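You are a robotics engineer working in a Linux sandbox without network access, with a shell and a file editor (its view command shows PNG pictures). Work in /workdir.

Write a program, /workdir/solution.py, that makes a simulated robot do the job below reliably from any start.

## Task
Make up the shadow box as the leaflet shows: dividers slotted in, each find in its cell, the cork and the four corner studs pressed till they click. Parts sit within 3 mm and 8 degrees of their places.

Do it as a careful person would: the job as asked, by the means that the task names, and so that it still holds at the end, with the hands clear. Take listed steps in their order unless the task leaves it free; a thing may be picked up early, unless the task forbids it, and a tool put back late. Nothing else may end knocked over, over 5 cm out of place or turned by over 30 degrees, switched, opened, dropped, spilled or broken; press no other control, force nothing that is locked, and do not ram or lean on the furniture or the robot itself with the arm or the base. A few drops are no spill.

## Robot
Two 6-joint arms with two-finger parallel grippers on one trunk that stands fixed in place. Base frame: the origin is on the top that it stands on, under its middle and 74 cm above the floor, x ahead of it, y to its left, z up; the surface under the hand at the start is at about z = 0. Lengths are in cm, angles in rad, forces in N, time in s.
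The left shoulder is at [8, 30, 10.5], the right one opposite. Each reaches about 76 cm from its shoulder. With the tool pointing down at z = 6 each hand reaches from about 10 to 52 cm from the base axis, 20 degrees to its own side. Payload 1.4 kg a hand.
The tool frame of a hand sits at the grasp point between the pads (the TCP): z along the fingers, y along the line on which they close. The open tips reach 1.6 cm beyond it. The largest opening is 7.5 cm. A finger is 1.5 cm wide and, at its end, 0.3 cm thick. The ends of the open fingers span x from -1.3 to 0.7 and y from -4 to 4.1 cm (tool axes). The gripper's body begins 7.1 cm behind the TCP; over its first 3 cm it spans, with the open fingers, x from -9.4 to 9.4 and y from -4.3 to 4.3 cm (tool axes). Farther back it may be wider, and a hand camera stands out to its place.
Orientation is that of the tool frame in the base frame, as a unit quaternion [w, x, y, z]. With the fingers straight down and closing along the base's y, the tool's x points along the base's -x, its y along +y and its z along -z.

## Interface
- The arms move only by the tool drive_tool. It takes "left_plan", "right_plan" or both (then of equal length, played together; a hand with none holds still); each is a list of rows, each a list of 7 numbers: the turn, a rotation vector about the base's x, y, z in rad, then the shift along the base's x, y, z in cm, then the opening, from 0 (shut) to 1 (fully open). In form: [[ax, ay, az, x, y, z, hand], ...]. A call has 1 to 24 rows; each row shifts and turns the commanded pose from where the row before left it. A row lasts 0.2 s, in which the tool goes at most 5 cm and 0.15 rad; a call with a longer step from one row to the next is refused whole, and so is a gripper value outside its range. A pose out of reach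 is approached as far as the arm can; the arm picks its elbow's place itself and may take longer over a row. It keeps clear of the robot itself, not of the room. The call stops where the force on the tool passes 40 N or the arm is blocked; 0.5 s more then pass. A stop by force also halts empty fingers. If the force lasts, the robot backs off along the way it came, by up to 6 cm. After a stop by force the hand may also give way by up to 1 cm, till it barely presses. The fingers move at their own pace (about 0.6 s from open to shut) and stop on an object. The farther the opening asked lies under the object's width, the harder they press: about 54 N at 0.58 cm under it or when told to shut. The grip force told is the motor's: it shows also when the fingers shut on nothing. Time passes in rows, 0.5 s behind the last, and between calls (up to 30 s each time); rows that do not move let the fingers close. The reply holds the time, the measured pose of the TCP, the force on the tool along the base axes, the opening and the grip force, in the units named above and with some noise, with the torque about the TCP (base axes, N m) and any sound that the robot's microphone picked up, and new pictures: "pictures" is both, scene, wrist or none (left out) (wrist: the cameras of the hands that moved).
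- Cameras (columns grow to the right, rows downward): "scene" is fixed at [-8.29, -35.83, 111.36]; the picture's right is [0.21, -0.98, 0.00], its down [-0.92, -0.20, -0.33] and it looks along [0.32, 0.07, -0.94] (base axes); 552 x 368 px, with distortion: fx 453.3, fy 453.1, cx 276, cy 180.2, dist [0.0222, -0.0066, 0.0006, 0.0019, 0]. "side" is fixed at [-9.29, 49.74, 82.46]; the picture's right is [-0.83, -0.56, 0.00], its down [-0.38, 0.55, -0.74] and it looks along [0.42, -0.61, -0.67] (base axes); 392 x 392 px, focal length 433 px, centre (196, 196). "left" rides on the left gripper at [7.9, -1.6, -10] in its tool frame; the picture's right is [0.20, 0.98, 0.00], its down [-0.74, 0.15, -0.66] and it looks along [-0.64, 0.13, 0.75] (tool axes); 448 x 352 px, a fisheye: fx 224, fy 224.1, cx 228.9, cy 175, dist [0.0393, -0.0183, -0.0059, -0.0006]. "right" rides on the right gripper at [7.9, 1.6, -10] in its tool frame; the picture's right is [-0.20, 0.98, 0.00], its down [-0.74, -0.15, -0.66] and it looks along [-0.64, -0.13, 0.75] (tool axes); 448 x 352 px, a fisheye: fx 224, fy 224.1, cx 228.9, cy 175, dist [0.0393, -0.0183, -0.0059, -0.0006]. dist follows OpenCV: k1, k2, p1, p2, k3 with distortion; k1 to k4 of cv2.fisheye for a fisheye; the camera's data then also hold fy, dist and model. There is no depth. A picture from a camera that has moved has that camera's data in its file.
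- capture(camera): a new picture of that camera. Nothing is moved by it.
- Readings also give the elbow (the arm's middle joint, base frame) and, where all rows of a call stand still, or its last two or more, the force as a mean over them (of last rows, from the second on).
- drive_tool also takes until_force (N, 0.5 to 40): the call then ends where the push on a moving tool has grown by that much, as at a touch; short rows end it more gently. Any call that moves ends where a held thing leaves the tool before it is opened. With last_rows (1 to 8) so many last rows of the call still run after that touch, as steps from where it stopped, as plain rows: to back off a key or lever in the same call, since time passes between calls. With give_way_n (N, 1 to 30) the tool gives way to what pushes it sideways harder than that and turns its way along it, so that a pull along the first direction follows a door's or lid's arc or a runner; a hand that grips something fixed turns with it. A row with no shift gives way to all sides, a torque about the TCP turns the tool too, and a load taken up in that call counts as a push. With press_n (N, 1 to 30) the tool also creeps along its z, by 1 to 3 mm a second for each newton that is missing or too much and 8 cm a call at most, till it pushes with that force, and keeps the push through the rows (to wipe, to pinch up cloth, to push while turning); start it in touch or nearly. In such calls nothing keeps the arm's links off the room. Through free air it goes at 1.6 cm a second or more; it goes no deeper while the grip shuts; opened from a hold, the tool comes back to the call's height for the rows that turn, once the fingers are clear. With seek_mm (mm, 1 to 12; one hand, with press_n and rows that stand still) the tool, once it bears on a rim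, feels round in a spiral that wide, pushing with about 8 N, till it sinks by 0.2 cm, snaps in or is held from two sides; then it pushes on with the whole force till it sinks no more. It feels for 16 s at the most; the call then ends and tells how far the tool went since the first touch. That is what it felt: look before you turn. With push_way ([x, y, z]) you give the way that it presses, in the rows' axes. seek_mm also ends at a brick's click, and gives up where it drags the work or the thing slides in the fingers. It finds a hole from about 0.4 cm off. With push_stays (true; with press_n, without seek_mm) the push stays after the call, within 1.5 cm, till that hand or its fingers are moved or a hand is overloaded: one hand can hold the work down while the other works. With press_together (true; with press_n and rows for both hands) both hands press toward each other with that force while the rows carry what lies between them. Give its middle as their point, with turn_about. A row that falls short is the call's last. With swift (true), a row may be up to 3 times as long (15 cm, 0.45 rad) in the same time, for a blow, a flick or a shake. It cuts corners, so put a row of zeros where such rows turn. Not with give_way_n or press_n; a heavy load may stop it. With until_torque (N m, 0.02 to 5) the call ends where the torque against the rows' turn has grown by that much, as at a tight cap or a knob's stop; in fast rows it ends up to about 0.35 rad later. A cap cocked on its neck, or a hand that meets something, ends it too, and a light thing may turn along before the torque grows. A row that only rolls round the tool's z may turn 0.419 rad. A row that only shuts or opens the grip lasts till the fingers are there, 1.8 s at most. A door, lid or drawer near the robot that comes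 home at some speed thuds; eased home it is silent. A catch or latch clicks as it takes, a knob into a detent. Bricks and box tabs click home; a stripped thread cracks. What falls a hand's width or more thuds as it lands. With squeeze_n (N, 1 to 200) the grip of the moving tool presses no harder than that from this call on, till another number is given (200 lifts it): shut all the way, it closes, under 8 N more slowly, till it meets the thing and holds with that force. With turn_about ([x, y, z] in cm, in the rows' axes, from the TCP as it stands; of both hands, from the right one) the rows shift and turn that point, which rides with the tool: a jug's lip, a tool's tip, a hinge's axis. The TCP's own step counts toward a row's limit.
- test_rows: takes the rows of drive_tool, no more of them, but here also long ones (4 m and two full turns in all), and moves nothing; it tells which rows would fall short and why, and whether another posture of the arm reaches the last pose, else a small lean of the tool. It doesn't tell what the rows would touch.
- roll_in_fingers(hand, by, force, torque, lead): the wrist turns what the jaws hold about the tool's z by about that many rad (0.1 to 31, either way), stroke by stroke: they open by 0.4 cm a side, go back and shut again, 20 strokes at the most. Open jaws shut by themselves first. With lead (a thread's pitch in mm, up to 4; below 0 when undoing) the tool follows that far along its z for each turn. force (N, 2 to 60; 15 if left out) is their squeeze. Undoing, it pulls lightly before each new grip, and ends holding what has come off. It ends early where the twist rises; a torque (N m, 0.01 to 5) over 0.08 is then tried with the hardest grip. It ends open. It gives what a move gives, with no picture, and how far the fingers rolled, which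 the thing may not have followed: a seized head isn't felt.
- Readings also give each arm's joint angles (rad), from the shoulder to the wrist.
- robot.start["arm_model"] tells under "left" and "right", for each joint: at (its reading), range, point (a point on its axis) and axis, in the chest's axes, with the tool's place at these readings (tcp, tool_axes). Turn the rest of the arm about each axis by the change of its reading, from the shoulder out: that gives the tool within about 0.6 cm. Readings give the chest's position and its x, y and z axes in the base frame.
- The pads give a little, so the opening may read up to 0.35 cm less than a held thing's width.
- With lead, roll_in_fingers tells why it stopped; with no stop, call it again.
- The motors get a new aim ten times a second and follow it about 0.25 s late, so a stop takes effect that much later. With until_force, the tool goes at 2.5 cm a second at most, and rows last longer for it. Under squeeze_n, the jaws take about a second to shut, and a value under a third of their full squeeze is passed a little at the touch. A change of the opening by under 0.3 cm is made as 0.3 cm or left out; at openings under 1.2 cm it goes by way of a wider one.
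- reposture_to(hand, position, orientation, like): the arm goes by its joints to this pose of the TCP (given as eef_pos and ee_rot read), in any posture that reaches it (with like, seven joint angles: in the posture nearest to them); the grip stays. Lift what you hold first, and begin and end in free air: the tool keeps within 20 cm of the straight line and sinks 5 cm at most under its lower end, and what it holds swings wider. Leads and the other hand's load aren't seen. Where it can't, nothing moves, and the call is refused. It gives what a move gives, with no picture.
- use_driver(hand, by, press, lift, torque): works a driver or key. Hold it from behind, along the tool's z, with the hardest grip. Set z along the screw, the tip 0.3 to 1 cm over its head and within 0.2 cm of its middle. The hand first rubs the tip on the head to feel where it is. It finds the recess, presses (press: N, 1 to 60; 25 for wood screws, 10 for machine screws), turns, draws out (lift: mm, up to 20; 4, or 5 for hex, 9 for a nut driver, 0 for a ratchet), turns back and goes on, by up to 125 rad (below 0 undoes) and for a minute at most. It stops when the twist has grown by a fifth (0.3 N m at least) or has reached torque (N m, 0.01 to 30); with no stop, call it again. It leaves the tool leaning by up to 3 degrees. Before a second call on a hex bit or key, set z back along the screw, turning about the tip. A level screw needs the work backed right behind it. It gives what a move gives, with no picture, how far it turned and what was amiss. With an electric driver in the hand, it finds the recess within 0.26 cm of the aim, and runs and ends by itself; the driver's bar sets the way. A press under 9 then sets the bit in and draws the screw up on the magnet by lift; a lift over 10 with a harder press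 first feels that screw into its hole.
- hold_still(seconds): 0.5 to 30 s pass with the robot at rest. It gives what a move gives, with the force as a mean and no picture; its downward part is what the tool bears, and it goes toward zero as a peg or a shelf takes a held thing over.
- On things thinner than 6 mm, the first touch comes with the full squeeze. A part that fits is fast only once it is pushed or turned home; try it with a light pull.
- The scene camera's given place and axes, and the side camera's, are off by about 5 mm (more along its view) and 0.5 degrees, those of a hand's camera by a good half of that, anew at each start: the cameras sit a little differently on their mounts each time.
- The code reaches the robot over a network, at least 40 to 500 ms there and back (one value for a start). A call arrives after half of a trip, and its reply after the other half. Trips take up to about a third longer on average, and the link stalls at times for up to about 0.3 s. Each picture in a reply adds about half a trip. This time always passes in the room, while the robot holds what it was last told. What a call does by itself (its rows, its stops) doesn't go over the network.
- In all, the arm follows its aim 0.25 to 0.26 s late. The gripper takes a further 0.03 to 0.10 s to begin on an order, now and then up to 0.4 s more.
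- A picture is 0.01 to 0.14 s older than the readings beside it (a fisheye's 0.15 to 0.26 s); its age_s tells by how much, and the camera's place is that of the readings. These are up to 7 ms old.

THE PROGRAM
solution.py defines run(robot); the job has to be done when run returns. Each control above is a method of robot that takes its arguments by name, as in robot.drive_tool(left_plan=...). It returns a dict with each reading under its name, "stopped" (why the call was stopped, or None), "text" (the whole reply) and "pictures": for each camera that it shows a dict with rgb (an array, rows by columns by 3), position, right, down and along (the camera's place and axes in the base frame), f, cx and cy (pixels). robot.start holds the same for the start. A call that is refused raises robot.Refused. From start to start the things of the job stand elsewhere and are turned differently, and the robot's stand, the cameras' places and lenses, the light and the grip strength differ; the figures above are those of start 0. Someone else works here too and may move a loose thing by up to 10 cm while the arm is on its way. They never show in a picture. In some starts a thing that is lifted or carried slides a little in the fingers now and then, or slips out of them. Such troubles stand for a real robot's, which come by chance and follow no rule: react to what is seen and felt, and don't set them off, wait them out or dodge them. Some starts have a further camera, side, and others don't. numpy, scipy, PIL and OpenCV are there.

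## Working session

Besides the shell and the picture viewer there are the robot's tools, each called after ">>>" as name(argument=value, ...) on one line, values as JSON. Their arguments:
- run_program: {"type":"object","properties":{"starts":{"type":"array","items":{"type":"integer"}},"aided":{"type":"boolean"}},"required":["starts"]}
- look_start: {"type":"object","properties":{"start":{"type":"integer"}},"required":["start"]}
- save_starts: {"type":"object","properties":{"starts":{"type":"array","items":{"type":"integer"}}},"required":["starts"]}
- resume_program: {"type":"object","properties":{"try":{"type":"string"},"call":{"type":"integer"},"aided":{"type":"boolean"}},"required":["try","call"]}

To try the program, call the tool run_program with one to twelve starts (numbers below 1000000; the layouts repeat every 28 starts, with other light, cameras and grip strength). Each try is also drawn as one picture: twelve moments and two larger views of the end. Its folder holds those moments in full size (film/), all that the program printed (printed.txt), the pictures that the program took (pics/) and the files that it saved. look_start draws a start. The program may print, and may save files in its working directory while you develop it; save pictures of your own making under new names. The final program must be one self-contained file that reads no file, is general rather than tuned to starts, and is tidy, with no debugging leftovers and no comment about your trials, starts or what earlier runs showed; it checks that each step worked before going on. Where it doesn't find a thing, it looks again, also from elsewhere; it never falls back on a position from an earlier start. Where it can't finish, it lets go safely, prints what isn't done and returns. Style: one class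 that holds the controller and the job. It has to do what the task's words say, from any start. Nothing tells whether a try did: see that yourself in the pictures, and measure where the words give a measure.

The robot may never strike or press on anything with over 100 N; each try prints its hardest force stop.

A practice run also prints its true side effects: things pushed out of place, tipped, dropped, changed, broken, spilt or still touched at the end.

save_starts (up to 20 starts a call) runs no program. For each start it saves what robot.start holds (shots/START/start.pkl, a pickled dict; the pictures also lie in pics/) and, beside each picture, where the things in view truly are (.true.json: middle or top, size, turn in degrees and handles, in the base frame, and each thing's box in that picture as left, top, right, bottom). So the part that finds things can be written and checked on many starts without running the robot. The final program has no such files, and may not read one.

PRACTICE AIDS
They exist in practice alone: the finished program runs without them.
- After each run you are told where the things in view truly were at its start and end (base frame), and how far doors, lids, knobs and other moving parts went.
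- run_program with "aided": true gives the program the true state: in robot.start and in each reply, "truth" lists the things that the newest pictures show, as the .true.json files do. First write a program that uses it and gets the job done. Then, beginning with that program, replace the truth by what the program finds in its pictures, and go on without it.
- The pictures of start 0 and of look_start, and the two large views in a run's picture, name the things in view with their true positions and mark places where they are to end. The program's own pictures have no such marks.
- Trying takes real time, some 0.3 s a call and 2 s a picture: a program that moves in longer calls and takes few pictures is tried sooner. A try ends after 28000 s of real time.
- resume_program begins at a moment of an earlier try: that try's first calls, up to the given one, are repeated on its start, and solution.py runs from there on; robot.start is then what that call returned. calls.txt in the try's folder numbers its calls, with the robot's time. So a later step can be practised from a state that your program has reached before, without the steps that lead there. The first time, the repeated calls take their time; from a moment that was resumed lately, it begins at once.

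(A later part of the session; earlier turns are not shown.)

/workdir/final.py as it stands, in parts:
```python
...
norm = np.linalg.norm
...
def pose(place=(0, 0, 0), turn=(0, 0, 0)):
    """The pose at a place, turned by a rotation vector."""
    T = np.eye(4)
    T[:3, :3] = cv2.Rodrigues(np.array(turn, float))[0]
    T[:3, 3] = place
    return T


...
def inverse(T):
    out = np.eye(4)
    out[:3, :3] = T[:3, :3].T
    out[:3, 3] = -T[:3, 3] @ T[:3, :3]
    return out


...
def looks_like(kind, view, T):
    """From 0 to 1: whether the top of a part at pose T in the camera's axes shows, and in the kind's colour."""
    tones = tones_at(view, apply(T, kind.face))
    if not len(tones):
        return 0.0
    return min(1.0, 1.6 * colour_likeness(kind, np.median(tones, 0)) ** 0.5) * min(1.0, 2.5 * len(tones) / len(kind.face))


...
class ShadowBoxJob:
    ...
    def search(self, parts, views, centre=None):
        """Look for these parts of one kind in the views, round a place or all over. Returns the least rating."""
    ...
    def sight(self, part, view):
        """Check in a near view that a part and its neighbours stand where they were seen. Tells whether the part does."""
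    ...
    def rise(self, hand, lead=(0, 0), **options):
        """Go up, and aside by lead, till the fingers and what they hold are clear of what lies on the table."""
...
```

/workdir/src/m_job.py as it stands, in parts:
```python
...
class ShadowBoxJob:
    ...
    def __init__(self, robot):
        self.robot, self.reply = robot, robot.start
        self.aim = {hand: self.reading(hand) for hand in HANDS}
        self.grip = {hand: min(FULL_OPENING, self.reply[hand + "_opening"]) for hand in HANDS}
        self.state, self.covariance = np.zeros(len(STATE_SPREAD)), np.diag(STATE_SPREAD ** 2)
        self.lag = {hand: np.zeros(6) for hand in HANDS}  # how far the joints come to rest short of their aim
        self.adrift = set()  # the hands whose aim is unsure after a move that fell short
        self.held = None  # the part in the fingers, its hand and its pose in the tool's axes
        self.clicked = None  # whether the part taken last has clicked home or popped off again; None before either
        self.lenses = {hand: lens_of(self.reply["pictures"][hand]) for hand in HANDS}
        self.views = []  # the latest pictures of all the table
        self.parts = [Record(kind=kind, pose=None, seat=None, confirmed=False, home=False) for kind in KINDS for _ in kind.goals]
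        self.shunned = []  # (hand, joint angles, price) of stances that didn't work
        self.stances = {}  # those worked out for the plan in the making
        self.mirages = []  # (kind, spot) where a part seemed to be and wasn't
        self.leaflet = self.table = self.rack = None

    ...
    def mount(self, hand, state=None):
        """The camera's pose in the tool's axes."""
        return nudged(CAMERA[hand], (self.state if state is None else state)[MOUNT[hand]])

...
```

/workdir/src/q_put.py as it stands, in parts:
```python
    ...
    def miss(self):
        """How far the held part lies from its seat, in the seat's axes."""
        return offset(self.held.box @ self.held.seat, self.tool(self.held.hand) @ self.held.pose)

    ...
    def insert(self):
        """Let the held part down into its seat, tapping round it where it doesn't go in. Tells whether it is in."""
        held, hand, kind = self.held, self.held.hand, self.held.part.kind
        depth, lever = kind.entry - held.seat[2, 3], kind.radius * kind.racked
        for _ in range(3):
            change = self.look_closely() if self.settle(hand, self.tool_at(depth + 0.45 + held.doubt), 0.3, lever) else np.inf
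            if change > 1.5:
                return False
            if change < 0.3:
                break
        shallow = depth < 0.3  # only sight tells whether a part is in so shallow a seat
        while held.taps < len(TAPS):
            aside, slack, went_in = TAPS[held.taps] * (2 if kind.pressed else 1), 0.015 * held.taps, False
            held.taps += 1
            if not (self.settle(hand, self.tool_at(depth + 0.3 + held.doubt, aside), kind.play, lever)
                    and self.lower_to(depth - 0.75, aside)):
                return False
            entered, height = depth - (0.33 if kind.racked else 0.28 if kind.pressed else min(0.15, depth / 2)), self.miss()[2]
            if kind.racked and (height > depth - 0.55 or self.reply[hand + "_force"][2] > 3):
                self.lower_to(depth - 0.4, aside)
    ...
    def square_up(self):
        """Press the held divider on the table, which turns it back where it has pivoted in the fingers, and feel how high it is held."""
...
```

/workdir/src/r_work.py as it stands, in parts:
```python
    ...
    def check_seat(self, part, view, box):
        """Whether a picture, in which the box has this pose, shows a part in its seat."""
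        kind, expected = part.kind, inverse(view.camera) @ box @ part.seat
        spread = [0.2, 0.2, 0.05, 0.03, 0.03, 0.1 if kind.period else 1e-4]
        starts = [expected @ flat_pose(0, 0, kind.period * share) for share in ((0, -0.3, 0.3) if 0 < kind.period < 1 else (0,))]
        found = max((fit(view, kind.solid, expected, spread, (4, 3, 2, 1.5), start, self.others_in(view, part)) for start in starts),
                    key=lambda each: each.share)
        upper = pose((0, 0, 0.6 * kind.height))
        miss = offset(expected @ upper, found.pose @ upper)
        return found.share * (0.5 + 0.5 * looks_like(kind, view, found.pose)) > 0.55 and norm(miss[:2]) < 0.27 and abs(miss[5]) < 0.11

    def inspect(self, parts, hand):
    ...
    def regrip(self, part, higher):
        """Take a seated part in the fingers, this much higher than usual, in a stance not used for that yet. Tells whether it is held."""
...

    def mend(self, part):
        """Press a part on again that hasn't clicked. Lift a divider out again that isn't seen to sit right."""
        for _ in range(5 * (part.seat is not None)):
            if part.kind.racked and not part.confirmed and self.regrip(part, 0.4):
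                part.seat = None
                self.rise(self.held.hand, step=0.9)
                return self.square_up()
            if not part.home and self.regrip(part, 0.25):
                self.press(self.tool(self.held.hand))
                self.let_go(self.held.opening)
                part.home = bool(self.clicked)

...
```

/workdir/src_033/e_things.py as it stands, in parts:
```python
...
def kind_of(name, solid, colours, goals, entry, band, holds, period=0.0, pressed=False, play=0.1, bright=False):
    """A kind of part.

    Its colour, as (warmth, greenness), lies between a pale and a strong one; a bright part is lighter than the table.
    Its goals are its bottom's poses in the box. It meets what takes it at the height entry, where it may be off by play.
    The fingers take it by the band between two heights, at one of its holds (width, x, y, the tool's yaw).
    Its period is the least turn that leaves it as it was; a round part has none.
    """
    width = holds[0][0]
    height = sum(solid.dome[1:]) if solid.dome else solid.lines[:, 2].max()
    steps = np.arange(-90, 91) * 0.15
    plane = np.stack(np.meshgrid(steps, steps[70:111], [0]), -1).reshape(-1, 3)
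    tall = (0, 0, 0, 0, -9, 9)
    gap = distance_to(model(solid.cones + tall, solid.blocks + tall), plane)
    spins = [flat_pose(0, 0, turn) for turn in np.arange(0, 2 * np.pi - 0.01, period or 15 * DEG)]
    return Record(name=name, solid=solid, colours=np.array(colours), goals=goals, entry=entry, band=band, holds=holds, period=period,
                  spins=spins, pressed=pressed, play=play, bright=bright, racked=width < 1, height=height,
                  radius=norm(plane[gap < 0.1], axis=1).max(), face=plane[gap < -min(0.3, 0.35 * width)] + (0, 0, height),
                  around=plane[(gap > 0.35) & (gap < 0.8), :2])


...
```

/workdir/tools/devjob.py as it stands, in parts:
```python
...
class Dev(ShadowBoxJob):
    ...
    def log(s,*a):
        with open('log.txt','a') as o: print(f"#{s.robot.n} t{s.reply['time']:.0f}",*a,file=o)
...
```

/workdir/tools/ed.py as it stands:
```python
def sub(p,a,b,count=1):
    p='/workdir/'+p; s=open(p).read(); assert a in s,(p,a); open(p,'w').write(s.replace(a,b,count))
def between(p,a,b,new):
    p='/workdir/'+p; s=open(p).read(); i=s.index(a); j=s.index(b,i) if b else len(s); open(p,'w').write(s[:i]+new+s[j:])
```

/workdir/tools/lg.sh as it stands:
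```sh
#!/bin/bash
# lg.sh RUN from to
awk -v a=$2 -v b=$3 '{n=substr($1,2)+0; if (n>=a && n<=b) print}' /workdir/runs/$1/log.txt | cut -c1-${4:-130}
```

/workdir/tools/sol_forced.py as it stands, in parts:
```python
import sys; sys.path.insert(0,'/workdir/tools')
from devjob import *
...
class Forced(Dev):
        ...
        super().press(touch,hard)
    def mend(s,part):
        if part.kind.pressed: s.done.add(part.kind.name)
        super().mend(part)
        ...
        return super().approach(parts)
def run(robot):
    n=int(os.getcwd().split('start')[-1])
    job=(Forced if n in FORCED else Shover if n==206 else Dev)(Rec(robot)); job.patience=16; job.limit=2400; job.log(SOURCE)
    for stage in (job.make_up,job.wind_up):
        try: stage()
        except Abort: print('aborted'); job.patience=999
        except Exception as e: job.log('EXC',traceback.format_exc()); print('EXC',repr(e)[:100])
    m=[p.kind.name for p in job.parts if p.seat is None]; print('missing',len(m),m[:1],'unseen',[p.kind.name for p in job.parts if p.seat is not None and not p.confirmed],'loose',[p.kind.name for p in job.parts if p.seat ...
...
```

View /workdir/v/a.png

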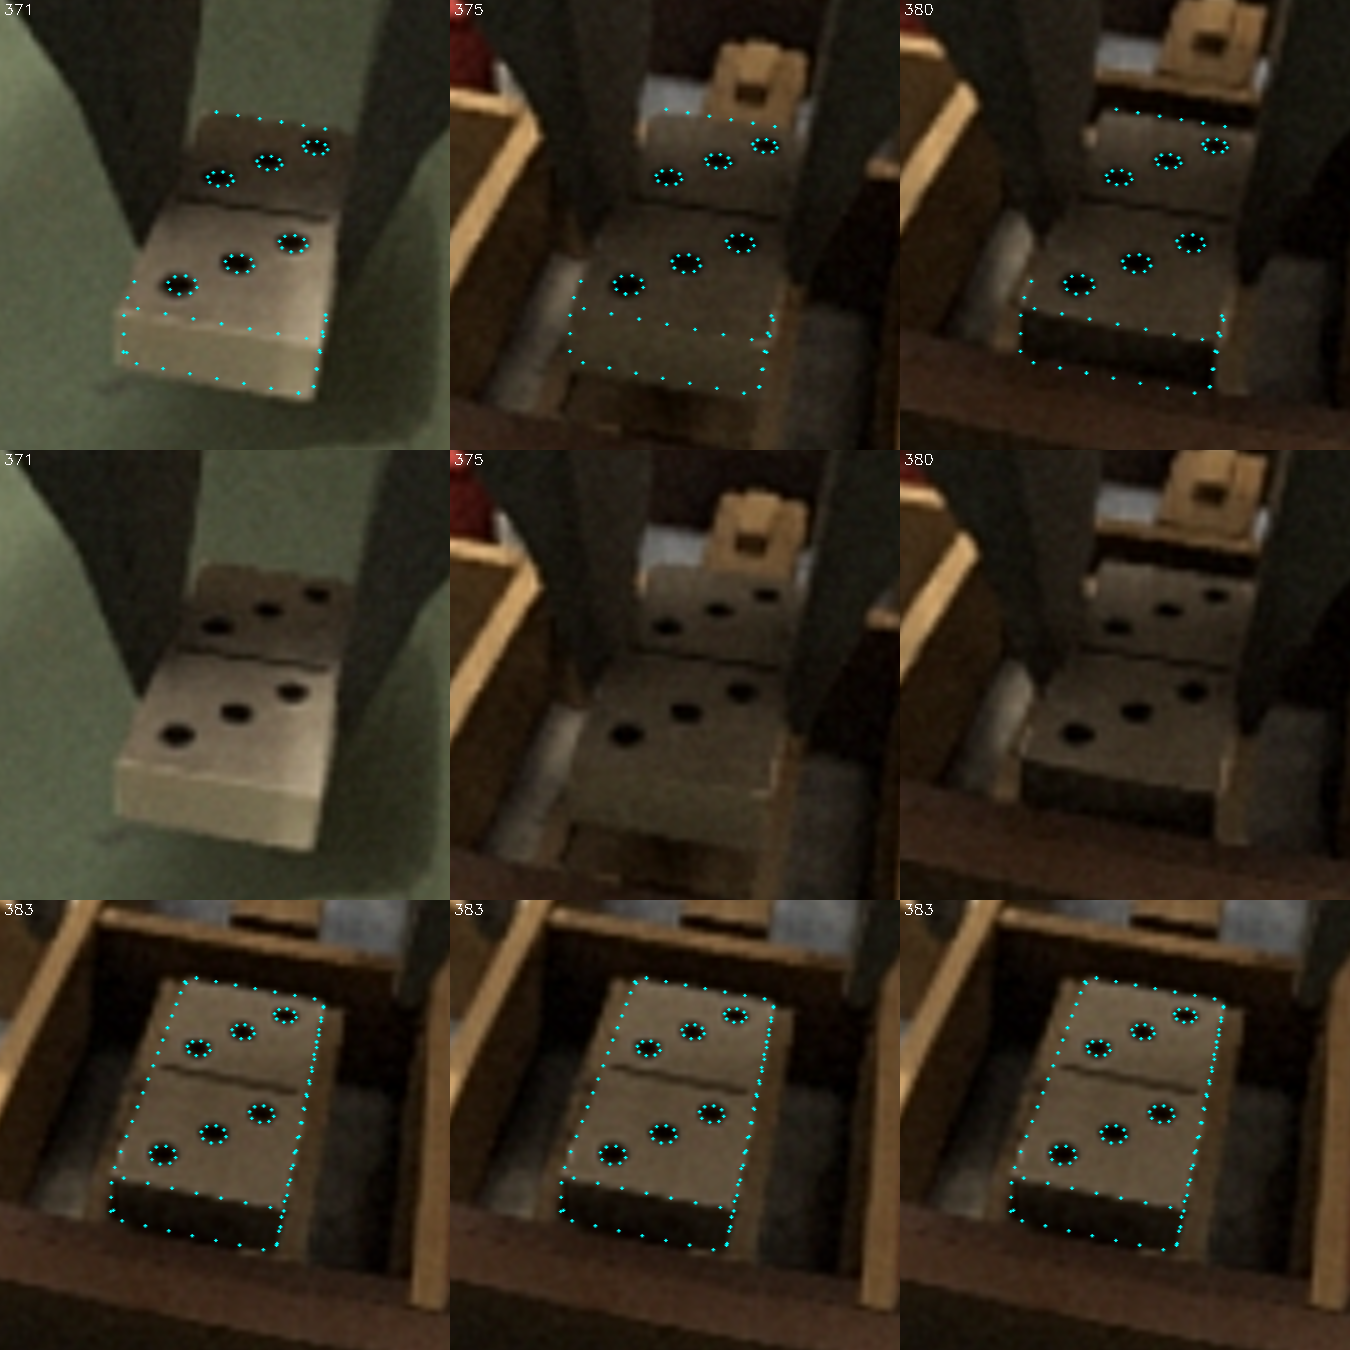

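```bash
cd /workdir; cat > /tmp/w/e3.py <<'E'
import sys; sys.path.insert(0,'/workdir/tools')
from ed import *
sub('src/e_things.py','''racked=width < 1, height=height,
''','''racked=width < 1, shallow=entry - goals[0][2, 3] < 0.3, height=height,
''')
sub('src/e_things.py','''    Its period is the least turn that leaves it as it was; a round part has none.
''','''    Its period is the least turn that leaves it as it was; a round part has none.
    Racked parts are the dividers. Only sight tells whether a part is in a shallow seat.
''')
sub('src/q_put.py','''        shallow = depth < 0.3  # only sight tells whether a part is in so shallow a seat
''','')
sub('src/q_put.py','''        depth, lever = kind.entry - held.seat[2, 3], kind.radius * kind.racked
''','''        depth, lever, shallow = kind.entry - held.seat[2, 3], kind.radius * kind.racked, kind.shallow
''')
sub('src/r_work.py','''        return found.share * (0.5 + 0.5 * looks_like(kind, view, found.pose)) > 0.55 and norm(miss[:2]) < 0.27 and abs(miss[5]) < 0.11
''','''        rating = found.share * (0.5 + 0.5 * looks_like(kind, view, found.pose))
        on_rim = kind.shallow and abs(miss[3]) > 0.028
        return rating > 0.55 and norm(miss[:2]) < 0.27 and abs(miss[5]) < 0.11 and not on_rim
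''')
between('src/r_work.py','    def mend(','            if not part.home','''    def mend(self, part):
        """Press a part on again that hasn't clicked. Lift a divider or the domino out, once, that isn't seen to sit right."""
        kind = part.kind
        for _ in range(5 * (part.seat is not None)):
            if (kind.racked or kind.shallow) and not (part.confirmed or part.lifted) and self.regrip(part, 0.4 if kind.racked else 0.1):
                part.seat, part.lifted = None, True
                self.rise(self.held.hand, step=0.9)
                if kind.racked:
                    self.square_up()
                return
''')
sub('src/m_job.py','''        self.parts = [Record(kind=kind, pose=None, seat=None, confirmed=False, home=False) for kind in KINDS for _ in kind.goals]
''','''        self.parts = [Record(kind=kind, pose=None, seat=None, confirmed=False, home=False, lifted=False)
                      for kind in KINDS for _ in kind.goals]
''')
sub('tools/sol_forced.py','def run(robot):','''class Rimmer(Dev):
    """the domino is put 0.2 too near at first"""
    off=True
    def deliver(s,goal):
        if s.held.part.kind.shallow and s.off:
            s.off=False; sight=(inverse(s.held.pose)@s.mount(s.held.hand))[:3,3]; s.held.pose=s.held.pose@pose(-0.3*sight/sight[2]); s.log('FORCED rim')
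            s.match_held=lambda *a: Record(shift=0,merit=0.3); r=super().deliver(goal); del s.match_held; return r
        return super().deliver(goal)
    def snap(s,name):
        if 'match_held' not in s.__dict__: super().snap(name)
def run(robot):''')
sub('tools/sol_forced.py',"Shover if n==206 else Dev","Rimmer if n in (216,217,218) else Dev")
E
python /tmp/w/e3.py; cp tools/sol_forced.py solution.py; tools/build.sh; python tools/leafmoved.py 034; python tools/sum.py 034 | cut -c1-200
```

```text
  2216  15649 122405 final.py
== 034_start165
 #51 long divider left lean 0 hold 1.5 cost 1.2 w0.4/2.4 lead 0 gap 8.8 from [23 39] to [32 12] | w
 #342 domino left lean 0  cost 1.2 w2.2/4.2 lead 0 gap 6.4 from [19 6] to [29 16] | w
== 034_start179
 #49 long divider left lean 10 hold 1.6 cost 1.6 w0.4/2.4 lead 0 gap 4.9 from [22 28] to [34 -3] | w; w; w; w; w; w; w; w; w; SQUARE_UP; SET_DOWN; slid; taps10
 #172 long divider right lean 10 hold -4.4 cost 1.7 w0.4/2.4 lead 0 gap 14.3 from [39 -38] to [34 -3] | w
 #197 short divider left lean 0 hold 1.5 cost 1.5 w0.4/2.4 lead 0 gap 9.3 from [26 28] to [34 3] | w; taps1
 #228 short divider left lean 10 hold 1.6 cost 1.4 w0.4/2.4 lead 0 gap 13.5 from [31 28] to [34 -3] | SQUARE_UP; SET_DOWN; slid; taps1
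 #518 domino left lean 20  cost 4.5 w2.2/3.5 lead 0 gap 1.0 from [5 -8] to [31 -0] | slid; w
 #612 corner stud left lean 10  cost 1.6 w1.2/3.2 lead 0 gap 14.3 from [44 21] to [41 9] | w; w
== 034_start206
 #49 long divider left lean 0 hold 1.5 cost 1.6 w0.4/2.4 lead 0 gap 5.0 from [22 29] to [28 -1] | w; w; w; w; w; w; w; w; taps6
 #226 teal spool right lean 10  cost 4.8 w2.4/3.7 lead 0 gap 0.5 from [12 -38] to [25 -10] | X:None ["right hand out of reach, approached as far as the arm ca
 #343 small bead right lean 0  cost 1.4 w2.1/4.1 lead 0 gap 13.1 from [45 -25] to [25 8] | close False 0.0 43.8; pick False
 #352 small bead right lean 0  cost 1.4 w2.1/4.1 lead 0 gap 11.2 from [44 -25] to [25 8] | LOOK_AGAIN; pick False
 #427 domino right lean 0  cost 1.5 w2.2/4.2 lead 0 gap 14.5 from [30 -40] to [25 2] | LOOK_AGAIN; pick False
 #429 domino right lean 0  cost 1.6 w2.2/4.2 lead 0 gap 16.1 from [32 -41] to [25 2] | w
 #460 mask right lean 20  cost 6.9 w4.5/6.5 lead 3 gap 1.9 from [13 -23] to [13 -4] relay | SET_DOWN
 #528 corner stud left lean 10  cost 1.7 w1.2/3.2 lead 0 gap 12.8 from [42 2] to [35 11] | slid
 #576 corner stud left lean 20  cost 2.0 w1.2/3.2 lead 0 gap 17.8 from [49 34] to [22 -14] | w; w; w; w; taps2
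== 034_start207
 #52 long divider left lean 0 hold 1.5 cost 1.5 w0.4/2.4 lead 0 gap 5.3 from [22 28] to [27 -1] | w; w; taps1
 #127 short divider left lean 10 hold 1.6 cost 1.5 w0.4/2.4 lead 0 gap 16.5 from [35 28] to [26 -7] | slid; w; w
 #194 red spool right lean 10  cost 1.3 w2.4/4.3 lead 0 gap 8.9 from [28 -47] to [31 7] | taps1
 #314 thimble right lean 10  cost 3.7 w1.8/3.0 lead 0 gap 0.9 from [2 -40] to [23 -4] | LOOK_AGAIN; pick False
== 034_start208
 #114 short divider right lean 10 hold -2.2 cost 1.7 w0.4/2.4 lead 0 gap 6.2 from [22 15] to [26 -16] | LOOK_AGAIN; pick False
 #295 thimble right lean 0  cost 1.0 w1.8/3.8 lead 0 gap 1.9 from [12 -40] to [29 -19] | LOOK_AGAIN; pick False
 #385 corner stud left lean 20  cost 2.2 w1.2/3.2 lead 0 gap 16.5 from [42 9] to [39 -10] | taps1
   (+1 more)
 #448 corner stud left lean 30  cost 5.0 w1.2/3.2 lead 0 gap 19.1 from [52 9] to [27 -4] relay | SET_DOWN
== 034_start209
 #74 short divider left lean 0 hold 1.5 cost 1.1 w0.4/2.4 lead 0 gap 10.3 from [26 18] to [27 -3] | slid; w; w; taps1
 #133 short divider left lean 10 hold 1.4 cost 1.9 w0.4/2.4 lead 0 gap 15.9 from [35 19] to [27 -14] | w; taps1
 #276 large cog right lean 20  cost 2.1 w3.4/5.3 lead 0 gap 13.7 from [41 -27] to [30 -18] | unseen
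 #374 domino right lean 10  cost 1.5 w2.2/4.2 lead 0 gap 13.9 from [39 -1] to [24 -6] | w
 #399 mask right lean 20  cost 8.0 w3.1/5.1 lead 0 gap 14.6 from [32 -41] to [-11 -6] relay | SET_DOWN
 #439 corner stud right lean 10  cost 1.5 w1.2/3.2 lead 0 gap 14.7 from [38 -9] to [20 4] | slid
== 034_start210
 #317 domino left lean 30  cost 4.5 w2.2/4.2 lead 0 gap 1.2 from [8 -5] to [26 -7] | w
 #344 mask right lean 0  cost 6.1 w3.1/4.4 lead 0 gap 0.6 from [6 -16] to [32 -8] | X:None ["right hand out of reach, approached as far as the arm ca; X:None ["right hand out of reach, approached as f
 #355 mask right lean 10  cost 5.2 w4.5/6.5 lead 0 gap 1.3 from [7 -16] to [37 -30] relay | SET_DOWN
 #443 corner stud right lean 20  cost 4.8 w1.2/2.5 lead 0 gap 0.8 from [5 17] to [20 -22] | 
   (+1 more)
 #466 corner stud left lean 20  cost 6.4 w1.2/3.2 lead 0 gap 19.1 from [55 24] to [20 -22] | X:stopped in row 5 (left hand): the arm was blocked (hand on some; taps1
 #506 corner stud left lean 20  cost 6.7 w1.2/2.5 lead 0 gap 0.7 from [5 17] to [11 0] relay | X:None ["left hand out of reach, approached as far as the arm can; X:None ["left hand out of reach, appro
 #531 corner stud left lean 20  cost 8.6 w1.2/2.5 lead 3 gap 1.0 from [5 17] to [11 0] relay | SET_DOWN
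== 034_start211
 #100 short divider left lean 0 hold -2.3 cost 1.5 w0.4/2.4 lead 0 gap 16.8 from [29 50] to [31 22] | w
 #152 bottle left lean 20  cost 1.6 w2.0/4.0 lead 0 gap 17.2 from [44 16] to [34 20] | w; w; taps3
 #231 cork left lean 0  cost 1.4 w1.6/3.6 lead 0 gap 1.7 from [5 -15] to [34 20] | unseen
 #447 corner stud left lean 10  cost 1.9 w1.2/3.2 lead 0 gap 12.6 from [41 62] to [35 35] | LOOK_AGAIN; pick False
 #449 corner stud left lean 20  cost 1.9 w1.2/3.2 lead 0 gap 16.6 from [39 69] to [40 11] | taps1
== 034_start212
 #46 long divider left lean 0 hold 1.5 cost 1.5 w0.4/2.4 lead 0 gap 4.8 from [21 28] to [26 -3] | w; w; taps1
 #124 short divider left lean 0 hold 1.5 cost 1.6 w0.4/2.4 lead 0 gap 16.3 from [34 29] to [27 -9] | w; taps1
 #441 corner stud left lean 20  cost 5.5 w1.2/3.2 lead 3 gap 1.4 from [14 26] to [34 -15] | unseen
== 034_start213
 #51 long divider left lean 10 hold 1.6 cost 1.7 w0.4/2.4 lead 0 gap 5.0 from [23 28] to [31 -4] | w; w; w; w; w; w; w; w; taps7
 #146 short divider left lean 0 hold 1.5 cost 1.6 w0.4/2.4 lead 0 gap 9.7 from [28 27] to [32 2] | w
 #470 corner stud left lean 10  cost 1.8 w1.2/3.2 lead 0 gap 17.3 from [32 13] to [26 9] | unseen
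 #522 corner stud left lean 0  cost 6.7 w1.2/3.2 lead 0 gap 17.9 from [47 25] to [-11 -6] relay | SET_DOWN
   (+1 more)
== 034_start214
 #75 short divider left lean 10 hold 1.6 cost 1.3 w0.4/2.4 lead 0 gap 10.8 from [27 19] to [29 -5] | w; w; taps1
 #155 bottle right lean 0  cost 1.1 w2.0/4.0 lead 0 gap 11.0 from [34 -47] to [32 -14] | LOOK_AGAIN; pick False
 #304 small cog right lean 0  cost 1.4 w2.2/4.2 lead 0 gap 18.9 from [40 -2] to [31 -20] | unseen
 #365 domino right lean 20  cost 5.1 w4.4/6.4 lead 0 gap 1.8 from [3 -44] to [33 -40] relay | SET_DOWN
 #400 mask right lean 0  cost 3.3 w3.1/5.1 lead 0 gap 7.6 from [17 -52] to [37 -30] relay | SET_DOWN
 #518 corner stud left lean 0  cost 3.1 w1.2/3.2 lead 0 gap 10.7 from [40 26] to [15 -4] relay | SET_DOWN
== 034_start215
 #187 red spool left lean 20  cost 2.7 w2.4/4.3 lead 0 gap 1.7 from [2 -17] to [30 19] | 
 #344 domino right lean 10  cost 2.0 w2.2/4.2 lead 0 gap 17.4 from [47 -24] to [24 13] | w
 #438 corner stud left lean 10  cost 1.8 w1.2/3.2 lead 0 gap 18.3 from [39 12] to [20 22] | unseen
```

View /workdir/v/a.png

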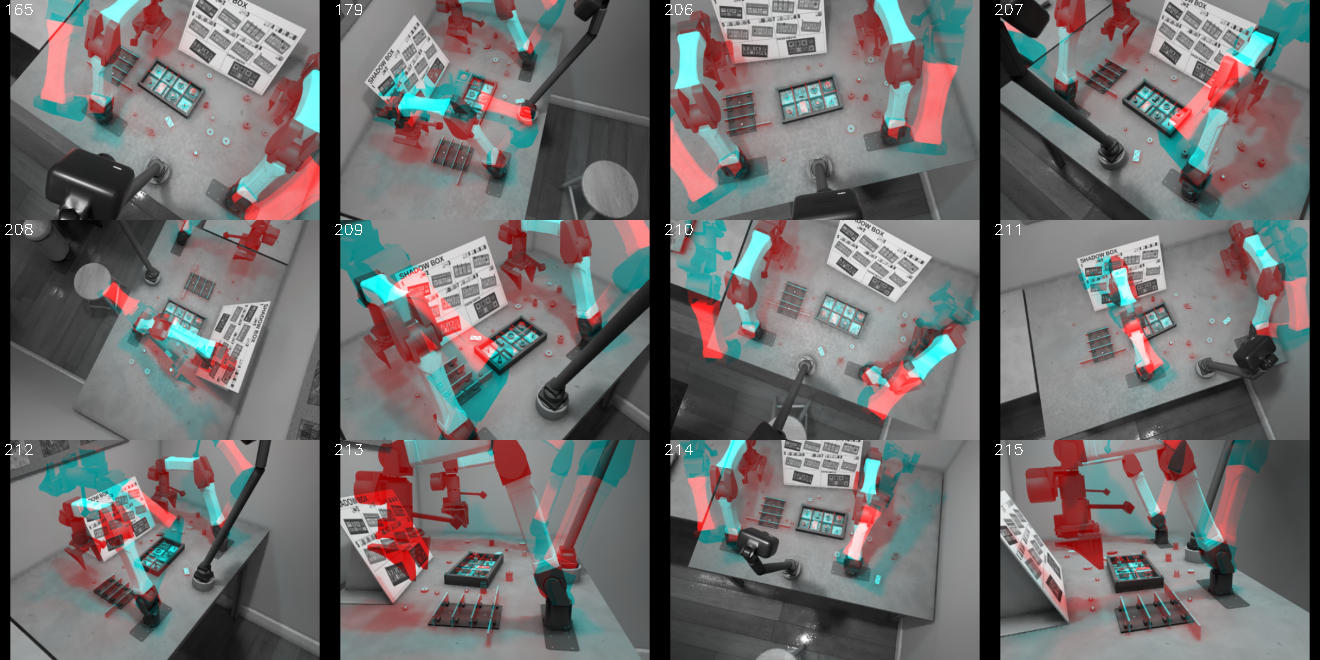

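```bash
cd /workdir; tools/lg.sh 034_start210 474 492 190 | grep -v "box share"; cat > /tmp/w/t24.py <<'E'
import glob,re,sys
name=sys.argv[1]
for f in sorted(glob.glob('/workdir/runs/03[1-9]_*/log.txt')):
    L=open(f).read().split('\n'); on=False; out=[]
    for l in L:
        if 'PLAN' in l:
            if on and out[1:]: print(f.split('/')[-2][-3:],' '.join(out))
            on=('PLAN '+name) in l
            if on: out=[re.sub(r'cost.*from','',l.split('PLAN '+name)[1]).replace('lean ','').replace('hold ','')]
        if not on: continue
        m=re.search(r'(BLOCKED)',l)
        if m: out.append('B')
        m=re.search(r'insert (True|False) miss (\[.*\] \S+)',l)
        if m: out.append(m[1][0]+m[2])
E
python /tmp/w/t24.py "long divider"
```

```text
#475 t820  settle True n 3 err [-0.01 0.05 -0.13] 
#476 t821  close True 1.16 52.0 [-0.02 -0.03 0.13]
#477 t823  glide rise  err [-0.11 0.10 -0.62] F [-2 -0 -1] 
#477 t823  held merit 0.84 [0.04 -0.01 0.01] [-1 0 -0]  
#477 t823 pick True
#479 t828  held merit 0.76 [-0.05 -0.01 -0.02] [-0 0 -0]  
#480 t830  settle True n 1 err [-0.04 -0.06 -0.38] miss [-0.02 -0.06 0.63] -3
#481 t830  held merit 0.77 [-0.01 0.00 -0.00] [0 -0 0]  miss [-0.24 -0.24 0.66] -8
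#483 t834  settle True n 2 err [-0.01 0.07 0.07] miss [-0.03 0.06 0.93] 1
#484 t836  glide lower_to  err [0.01 -0.04 0.66] F [0 -1 2] miss [0.03 -0.04 0.47] 0
#484 t836  BLOCKED excess -0.09 miss [0.03 -0.04 0.47] 0
#485 t836  held merit 0.85 [0.00 -0.00 0.00] [0 -0 -0]  miss [0.07 0.02 0.51] 1
#486 t838  settle True n 1 err [0.04 -0.07 0.05] miss [0.06 -0.07 0.91] -3
#487 t840  glide lower_to  err [0.08 0.03 0.40] F [0 -2 2] miss [0.07 0.06 0.21] -3
#488 t842  glide press 6 err [-0.12 0.11 0.05] F [-0 -1 6] miss [-0.10 0.12 -0.04] -3
#489 t844  glide press 12 err [-0.19 0.25 -0.18] F [-1 -1 12] miss [-0.23 0.23 -0.27] -6
#490 t846  glide press 18 err [-0.28 0.28 -0.46] F [0 -0 17] miss [-0.33 0.22 -0.55] -10
#491 t848 drive False stopped in row 5 (left hand): the arm was blocked (hand on something outside); the commanded pose is now the measured one ['stopped in row 5 (left hand): the arm was bl
#491 t848  glide press 21.5 err [-0.01 -0.04 0.26] F [0 0 1] miss [0.09 0.01 0.17] -8
#492 t850  glide press 1 err [-0.10 -0.00 0.17] F [-1 6 1] miss [-0.03 0.01 0.08] -7
143  left 0 1.5  [23 44] to [28 15]  T[0.02 0.08 -0.14] -3
148  right 10 -4.2  [22 18] to [27 -10]  T[-0.04 -0.11 -0.23] 1
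150  left 0 1.5  [22 28] to [28 -1]  T[-0.10 0.01 -0.17] -1
151  left 0 1.5  [22 28] to [27 -1]  T[-0.04 0.03 -0.08] -1
152  right 10 1.6  [23 8] to [26 -16]  T[0.09 0.09 -0.48] 1
153  right 10 -4.2  [21 18] to [27 -9]  T[0.05 -0.09 -0.15] 5
154  right 10 -4.2  [23 18] to [28 -10]  T[0.13 -0.04 -0.01] -3
155  left 0 1.5  [20 49] to [31 22]  T[0.01 0.08 -0.24] -5
156  left 0 1.5  [21 29] to [26 -3]  T[-0.09 0.01 -0.30] 0
157  left 10 1.6  [23 28] to [31 -4]  B B T[0.03 -0.07 -0.20] -3
160  right 0 -4.3  [17 13] to [22 -14]  T[-0.05 -0.07 -0.22] 0
167  right 30 1.7  [11 1] to [28 -28]  T[0.01 0.01 -0.19] 5
158  right 10 -4.2  [23 18] to [28 -11]  T[-0.02 -0.11 -0.19] 2
159  left 0 1.5  [20 39] to [27 10]  T[-0.03 0.06 -0.25] -7
161  left 0 1.5  [21 48] to [27 20]  T[0.05 0.09 -0.13] -3
162  left 0 1.5  [23 38] to [27 10]  T[-0.08 0.11 0.03] -3
168  right 0 -4.3  [23 9] to [28 -19]  T[-0.18 -0.07 -0.14] 3
169  right 10 -4.2  [22 18] to [27 -11]  T[0.05 -0.08 -0.07] 1
170  left 0 1.5  [20 39] to [28 11]  T[-0.05 0.06 -0.17] -2
172  left 10 1.4  [17 23] to [21 -3]  T[-0.19 0.06 -0.29] -3
173  left 0 -4.3  [23 28] to [28 6]  T[-0.00 -0.03 -0.30] -2
174  left 0 1.5  [22 43] to [27 14]  T[-0.08 0.06 -0.27] -1
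175  right 0 -4.3  [20 9] to [28 -19]  T[-0.03 -0.06 -0.19] 0
177  left 0 1.5  [25 38] to [22 9]  T[0.00 -0.05 -0.11] -1
163  left 0 1.5  [21 28] to [27 -0]  T[-0.08 0.00 -0.09] -3
164  left 0 -4.3  [23 38] to [30 8]  T[-0.02 -0.05 -0.22] -2
165  left 0 1.5  [23 39] to [32 12]  T[0.06 0.13 -0.08] -2
166  left 0 1.5  [20 38] to [23 10]  T[-0.03 0.10 -0.13] -1
178  left 0 1.5  [22 28] to [28 -1]  T[-0.08 0.01 -0.19] 2 B
178  right 20 -4.2  [43 -38] to [28 -1]  T[-0.02 -0.09 -0.19] 2
179  left 0 1.5  [21 28] to [27 -1]  T[-0.06 0.06 -0.24] -0 B
179  right 10 -4.4  [39 -38] to [27 -1]  F[-0.15 -0.02 0.94] 3 B F[-0.15 -0.10 1.13] 2 B F[-0.12 -0.01 0.96] 0 B
181  left 10 1.6  [22 19] to [27 -9]  T[-0.04 0.12 -0.20] -2 B
181  right 20 -4.2  [39 -44] to [27 -9]  T[-0.05 -0.05 -0.12] 1
182  right 10 -4.2  [23 18] to [28 -10]  T[-0.05 -0.06 -0.17] -2
188  right 0 -4.3  [16 13] to [22 -14]  T[-0.06 -0.06 -0.10] 1
195  right 20 1.3  [10 1] to [25 -27]  T[-0.13 0.01 -0.21] 0
203  right 0 -4.3  [20 9] to [28 -19]  T[-0.22 -0.04 -0.08] 0
205  left 0 1.5  [25 39] to [22 9]  T[-0.02 -0.07 -0.20] -5
165  left 0 1.5  [23 39] to [32 12]  T[0.07 0.11 -0.12] -1
179  left 10 1.6  [22 28] to [34 -3]  B B B B B B B B B T[-0.01 -0.04 -0.24] -2 B
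179  right 10 -4.4  [39 -38] to [34 -3]  T[-0.19 0.03 -0.24] 2
206  left 0 1.5  [22 29] to [28 -1]  B B B B B B T[-0.03 0.02 -0.23] -2
207  left 0 1.5  [22 28] to [27 -1]  B T[-0.06 0.03 -0.06] -4
208  right 10 1.6  [23 8] to [26 -16]  T[0.10 0.05 -0.28] -0
209  right 10 -4.2  [21 18] to [27 -9]  T[-0.06 -0.09 -0.15] 3
210  right 10 -4.2  [23 18] to [28 -10]  T[0.02 -0.05 -0.19] 1
211  left 0 1.5  [20 49] to [31 22]  T[-0.04 0.08 -0.12] -1
212  left 0 1.5  [21 28] to [26 -3]  B T[-0.07 -0.00 -0.23] -2
213  left 10 1.6  [23 28] to [31 -4]  B B B B B B B T[-0.00 0.04 -0.19] -3
214  right 10 -4.2  [23 18] to [28 -11]  T[-0.03 -0.13 -0.21] 2
215  left 0 1.5  [20 38] to [27 10]  T[0.03 0.07 -0.25] -1
```

```bash
cd /workdir; tools/lg.sh 034_start210 492 500 150 | grep -v "box share" | head -12; echo; tools/lg.sh 034_start213 56 130 120 | grep -E "held|BLOCK|settle|insert|lower_to|box sh" | awk '/insert/{print; exit} {print}' | sed 's/glide //; s/ t[0-9]* / /' | head -70
```

```text
#492 t850  glide press 1 err [-0.10 -0.00 0.17] F [-1 6 1] miss [-0.03 0.01 0.08] -7
#493 t850  held merit 1.00 [0.01 0.00 0.00] [1 -0 0]  miss [-0.02 0.03 0.15] -13
#497 t856  settle True n 3 err [-0.00 -0.08 0.04] miss [0.10 0.00 0.52] -11
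#499 t860  glide press 6 err [-0.09 -0.03 0.04] F [0 -1 9] miss [-0.00 -0.00 0.22] -14
#500 t862  glide press 12 err [-0.13 0.11 -0.21] F [-2 -1 12] miss [-0.11 0.13 -0.04] -12

#58  settle True n 2 err [-0.07 -0.06 0.09] 
#60  settle True n 1 err [-0.01 -0.03 -0.02] 
#62  held merit 0.76 [0.03 0.02 0.00] [2 3 -8]  
#64  box share 0.79 n 437 [0.09 -0.05 0.02] [-6 -7 -0]
#64  held merit 0.75 [-0.02 0.02 0.01] [-1 3 2]  
#66  settle True n 2 err [0.04 -0.06 -0.05] miss [-0.05 -0.05 2.89] 3
#67  box share 0.81 n 448 [-0.07 0.07 0.02] [-6 -6 2]
#67  held merit 0.84 [-0.01 -0.01 0.00] [2 1 1]  miss [-0.17 0.07 2.87] 1
#71  settle True n 4 err [-0.01 -0.08 0.03] miss [-0.09 -0.01 2.81] 1
#72  lower_to  err [0.03 0.04 0.34] F [1 -2 1] miss [0.02 -0.03 2.06] 3
#73  lower_to  err [0.07 0.04 0.00] F [-1 0 -1] miss [0.03 -0.07 2.07] 3
#74  WIGGLE insert miss [0.09 -0.08 2.24] -6
```

```bash
cd /workdir; tools/lg.sh 034_start213 74 130 120 | grep -E "held|BLOCK|settle|insert|lower_to|box sh" | awk '/insert True/{print; exit} {print}' | sed 's/glide //; s/ t[0-9]* / /; s/err \[[^]]*\] //' | head -70;  NOBOX=1 python tools/show.py 034_start213 1.5 0 2 67 76 >/dev/null; cp v/a.png v/b.png; BARE=1 python tools/show.py 034_start213 1.5 0 2 67 76; python - <<'E'
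import cv2,numpy as np
a,b=[cv2.imread(f'/workdir/v/{n}.png') for n in 'ab']
cv2.imwrite('/workdir/v/a.png',np.vstack([b,a]))
E
```

```text
#74  WIGGLE insert miss [0.09 -0.08 2.24] -6
#75  lower_to  F [2 -3 2] miss [0.14 -0.04 2.08] -7
#75  BLOCKED excess -0.40 miss [0.14 -0.04 2.08] -7
#76  box share 0.79 n 433 [0.02 -0.03 0.00] [-7 -5 -1]
#76  held merit 0.90 [-0.00 -0.01 -0.01] [3 -5 -2]  miss [0.17 -0.07 2.10] -7
#80  settle True n 4 miss [-0.02 -0.03 2.87] 0
#81  lower_to  F [1 -2 1] miss [0.06 -0.09 2.05] 1
#82  lower_to  F [-0 -0 -0] miss [0.06 -0.09 2.07] 1
#83  WIGGLE insert miss [0.00 -0.14 2.20] -7
#84  lower_to  F [1 -2 2] miss [0.04 -0.15 2.09] -4
#84  BLOCKED excess -0.39 miss [0.04 -0.15 2.09] -4
#85  box share 0.78 n 427 [-0.00 0.05 0.01] [-6 -4 1]
#85  held merit 0.84 [0.00 -0.00 -0.00] [1 -1 0]  miss [0.02 -0.08 2.08] -6
#90  settle True n 5 miss [0.05 -0.01 2.71] 1
#91  lower_to  F [1 -2 1] miss [0.07 -0.05 2.05] 1
#92  lower_to  F [0 -1 0] miss [0.07 -0.06 2.06] 1
#93  WIGGLE insert miss [0.21 -0.09 2.24] -3
#94  lower_to  F [4 -4 3] miss [0.16 -0.04 2.14] -5
#94  BLOCKED excess -0.34 miss [0.16 -0.04 2.14] -5
#95  box share 0.80 n 443 [0.08 -0.04 0.04] [-4 -6 -0]
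#95  held merit 0.83 [0.01 0.00 -0.00] [1 -2 -0]  miss [0.24 -0.10 2.11] -5
#100  settle True n 5 miss [-0.04 -0.08 2.82] 1
#101  lower_to  F [3 -3 2] miss [-0.13 0.03 2.37] -2
#102  lower_to  F [-1 1 -1] miss [-0.08 -0.01 2.30] 1
#103  WIGGLE insert miss [-0.18 -0.08 2.46] -2
#104  lower_to  F [1 -1 2] miss [-0.17 -0.08 2.39] -2
#104  BLOCKED excess -0.09 miss [-0.17 -0.08 2.39] -2
#105  box share 0.80 n 440 [0.03 -0.04 -0.01] [-6 -2 -1]
#105  held merit 0.77 [0.00 0.00 0.00] [0 0 1]  miss [-0.18 -0.09 2.42] -0
#108  settle True n 3 miss [0.02 0.07 2.78] -3
#109  lower_to  F [2 -1 2] miss [-0.13 0.04 2.36] -4
#110  lower_to  F [1 -1 0] miss [-0.12 0.04 2.38] -4
#111  WIGGLE insert miss [-0.13 -0.09 2.33] -4
#112  lower_to  F [0 -1 2] miss [-0.13 -0.06 2.26] -3
#112  BLOCKED excess -0.22 miss [-0.13 -0.06 2.26] -3
#113  box share 0.81 n 445 [-0.01 -0.01 -0.02] [-6 -2 0]
#113  held merit 0.80 [0.01 -0.00 0.00] [0 1 2]  miss [-0.15 -0.04 2.28] -3
#118  settle True n 5 miss [0.09 -0.17 2.69] -1
#119  lower_to  F [1 -2 0] miss [-0.04 -0.11 1.98] -1
#120  lower_to  F [-0 0 0] miss [-0.02 -0.09 2.06] -1
#121  WIGGLE insert miss [-0.18 -0.21 2.44] -8
#122  lower_to  F [1 -1 2] miss [-0.16 -0.17 2.39] -5
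#122  BLOCKED excess -0.09 miss [-0.16 -0.17 2.39] -5
#123  box share 0.81 n 436 [0.02 -0.02 0.01] [-5 -3 0]
#123  held merit 0.81 [-0.00 -0.00 0.00] [1 0 -1]  miss [-0.15 -0.18 2.36] -7
#127  settle True n 4 miss [0.14 0.02 2.69] -5
#128  lower_to  F [1 -2 1] miss [0.05 -0.03 2.01] -4
#129  lower_to  F [-1 -0 -1] miss [0.07 -0.07 2.02] -1
#130  WIGGLE insert miss [0.09 -0.12 2.42] -2
```

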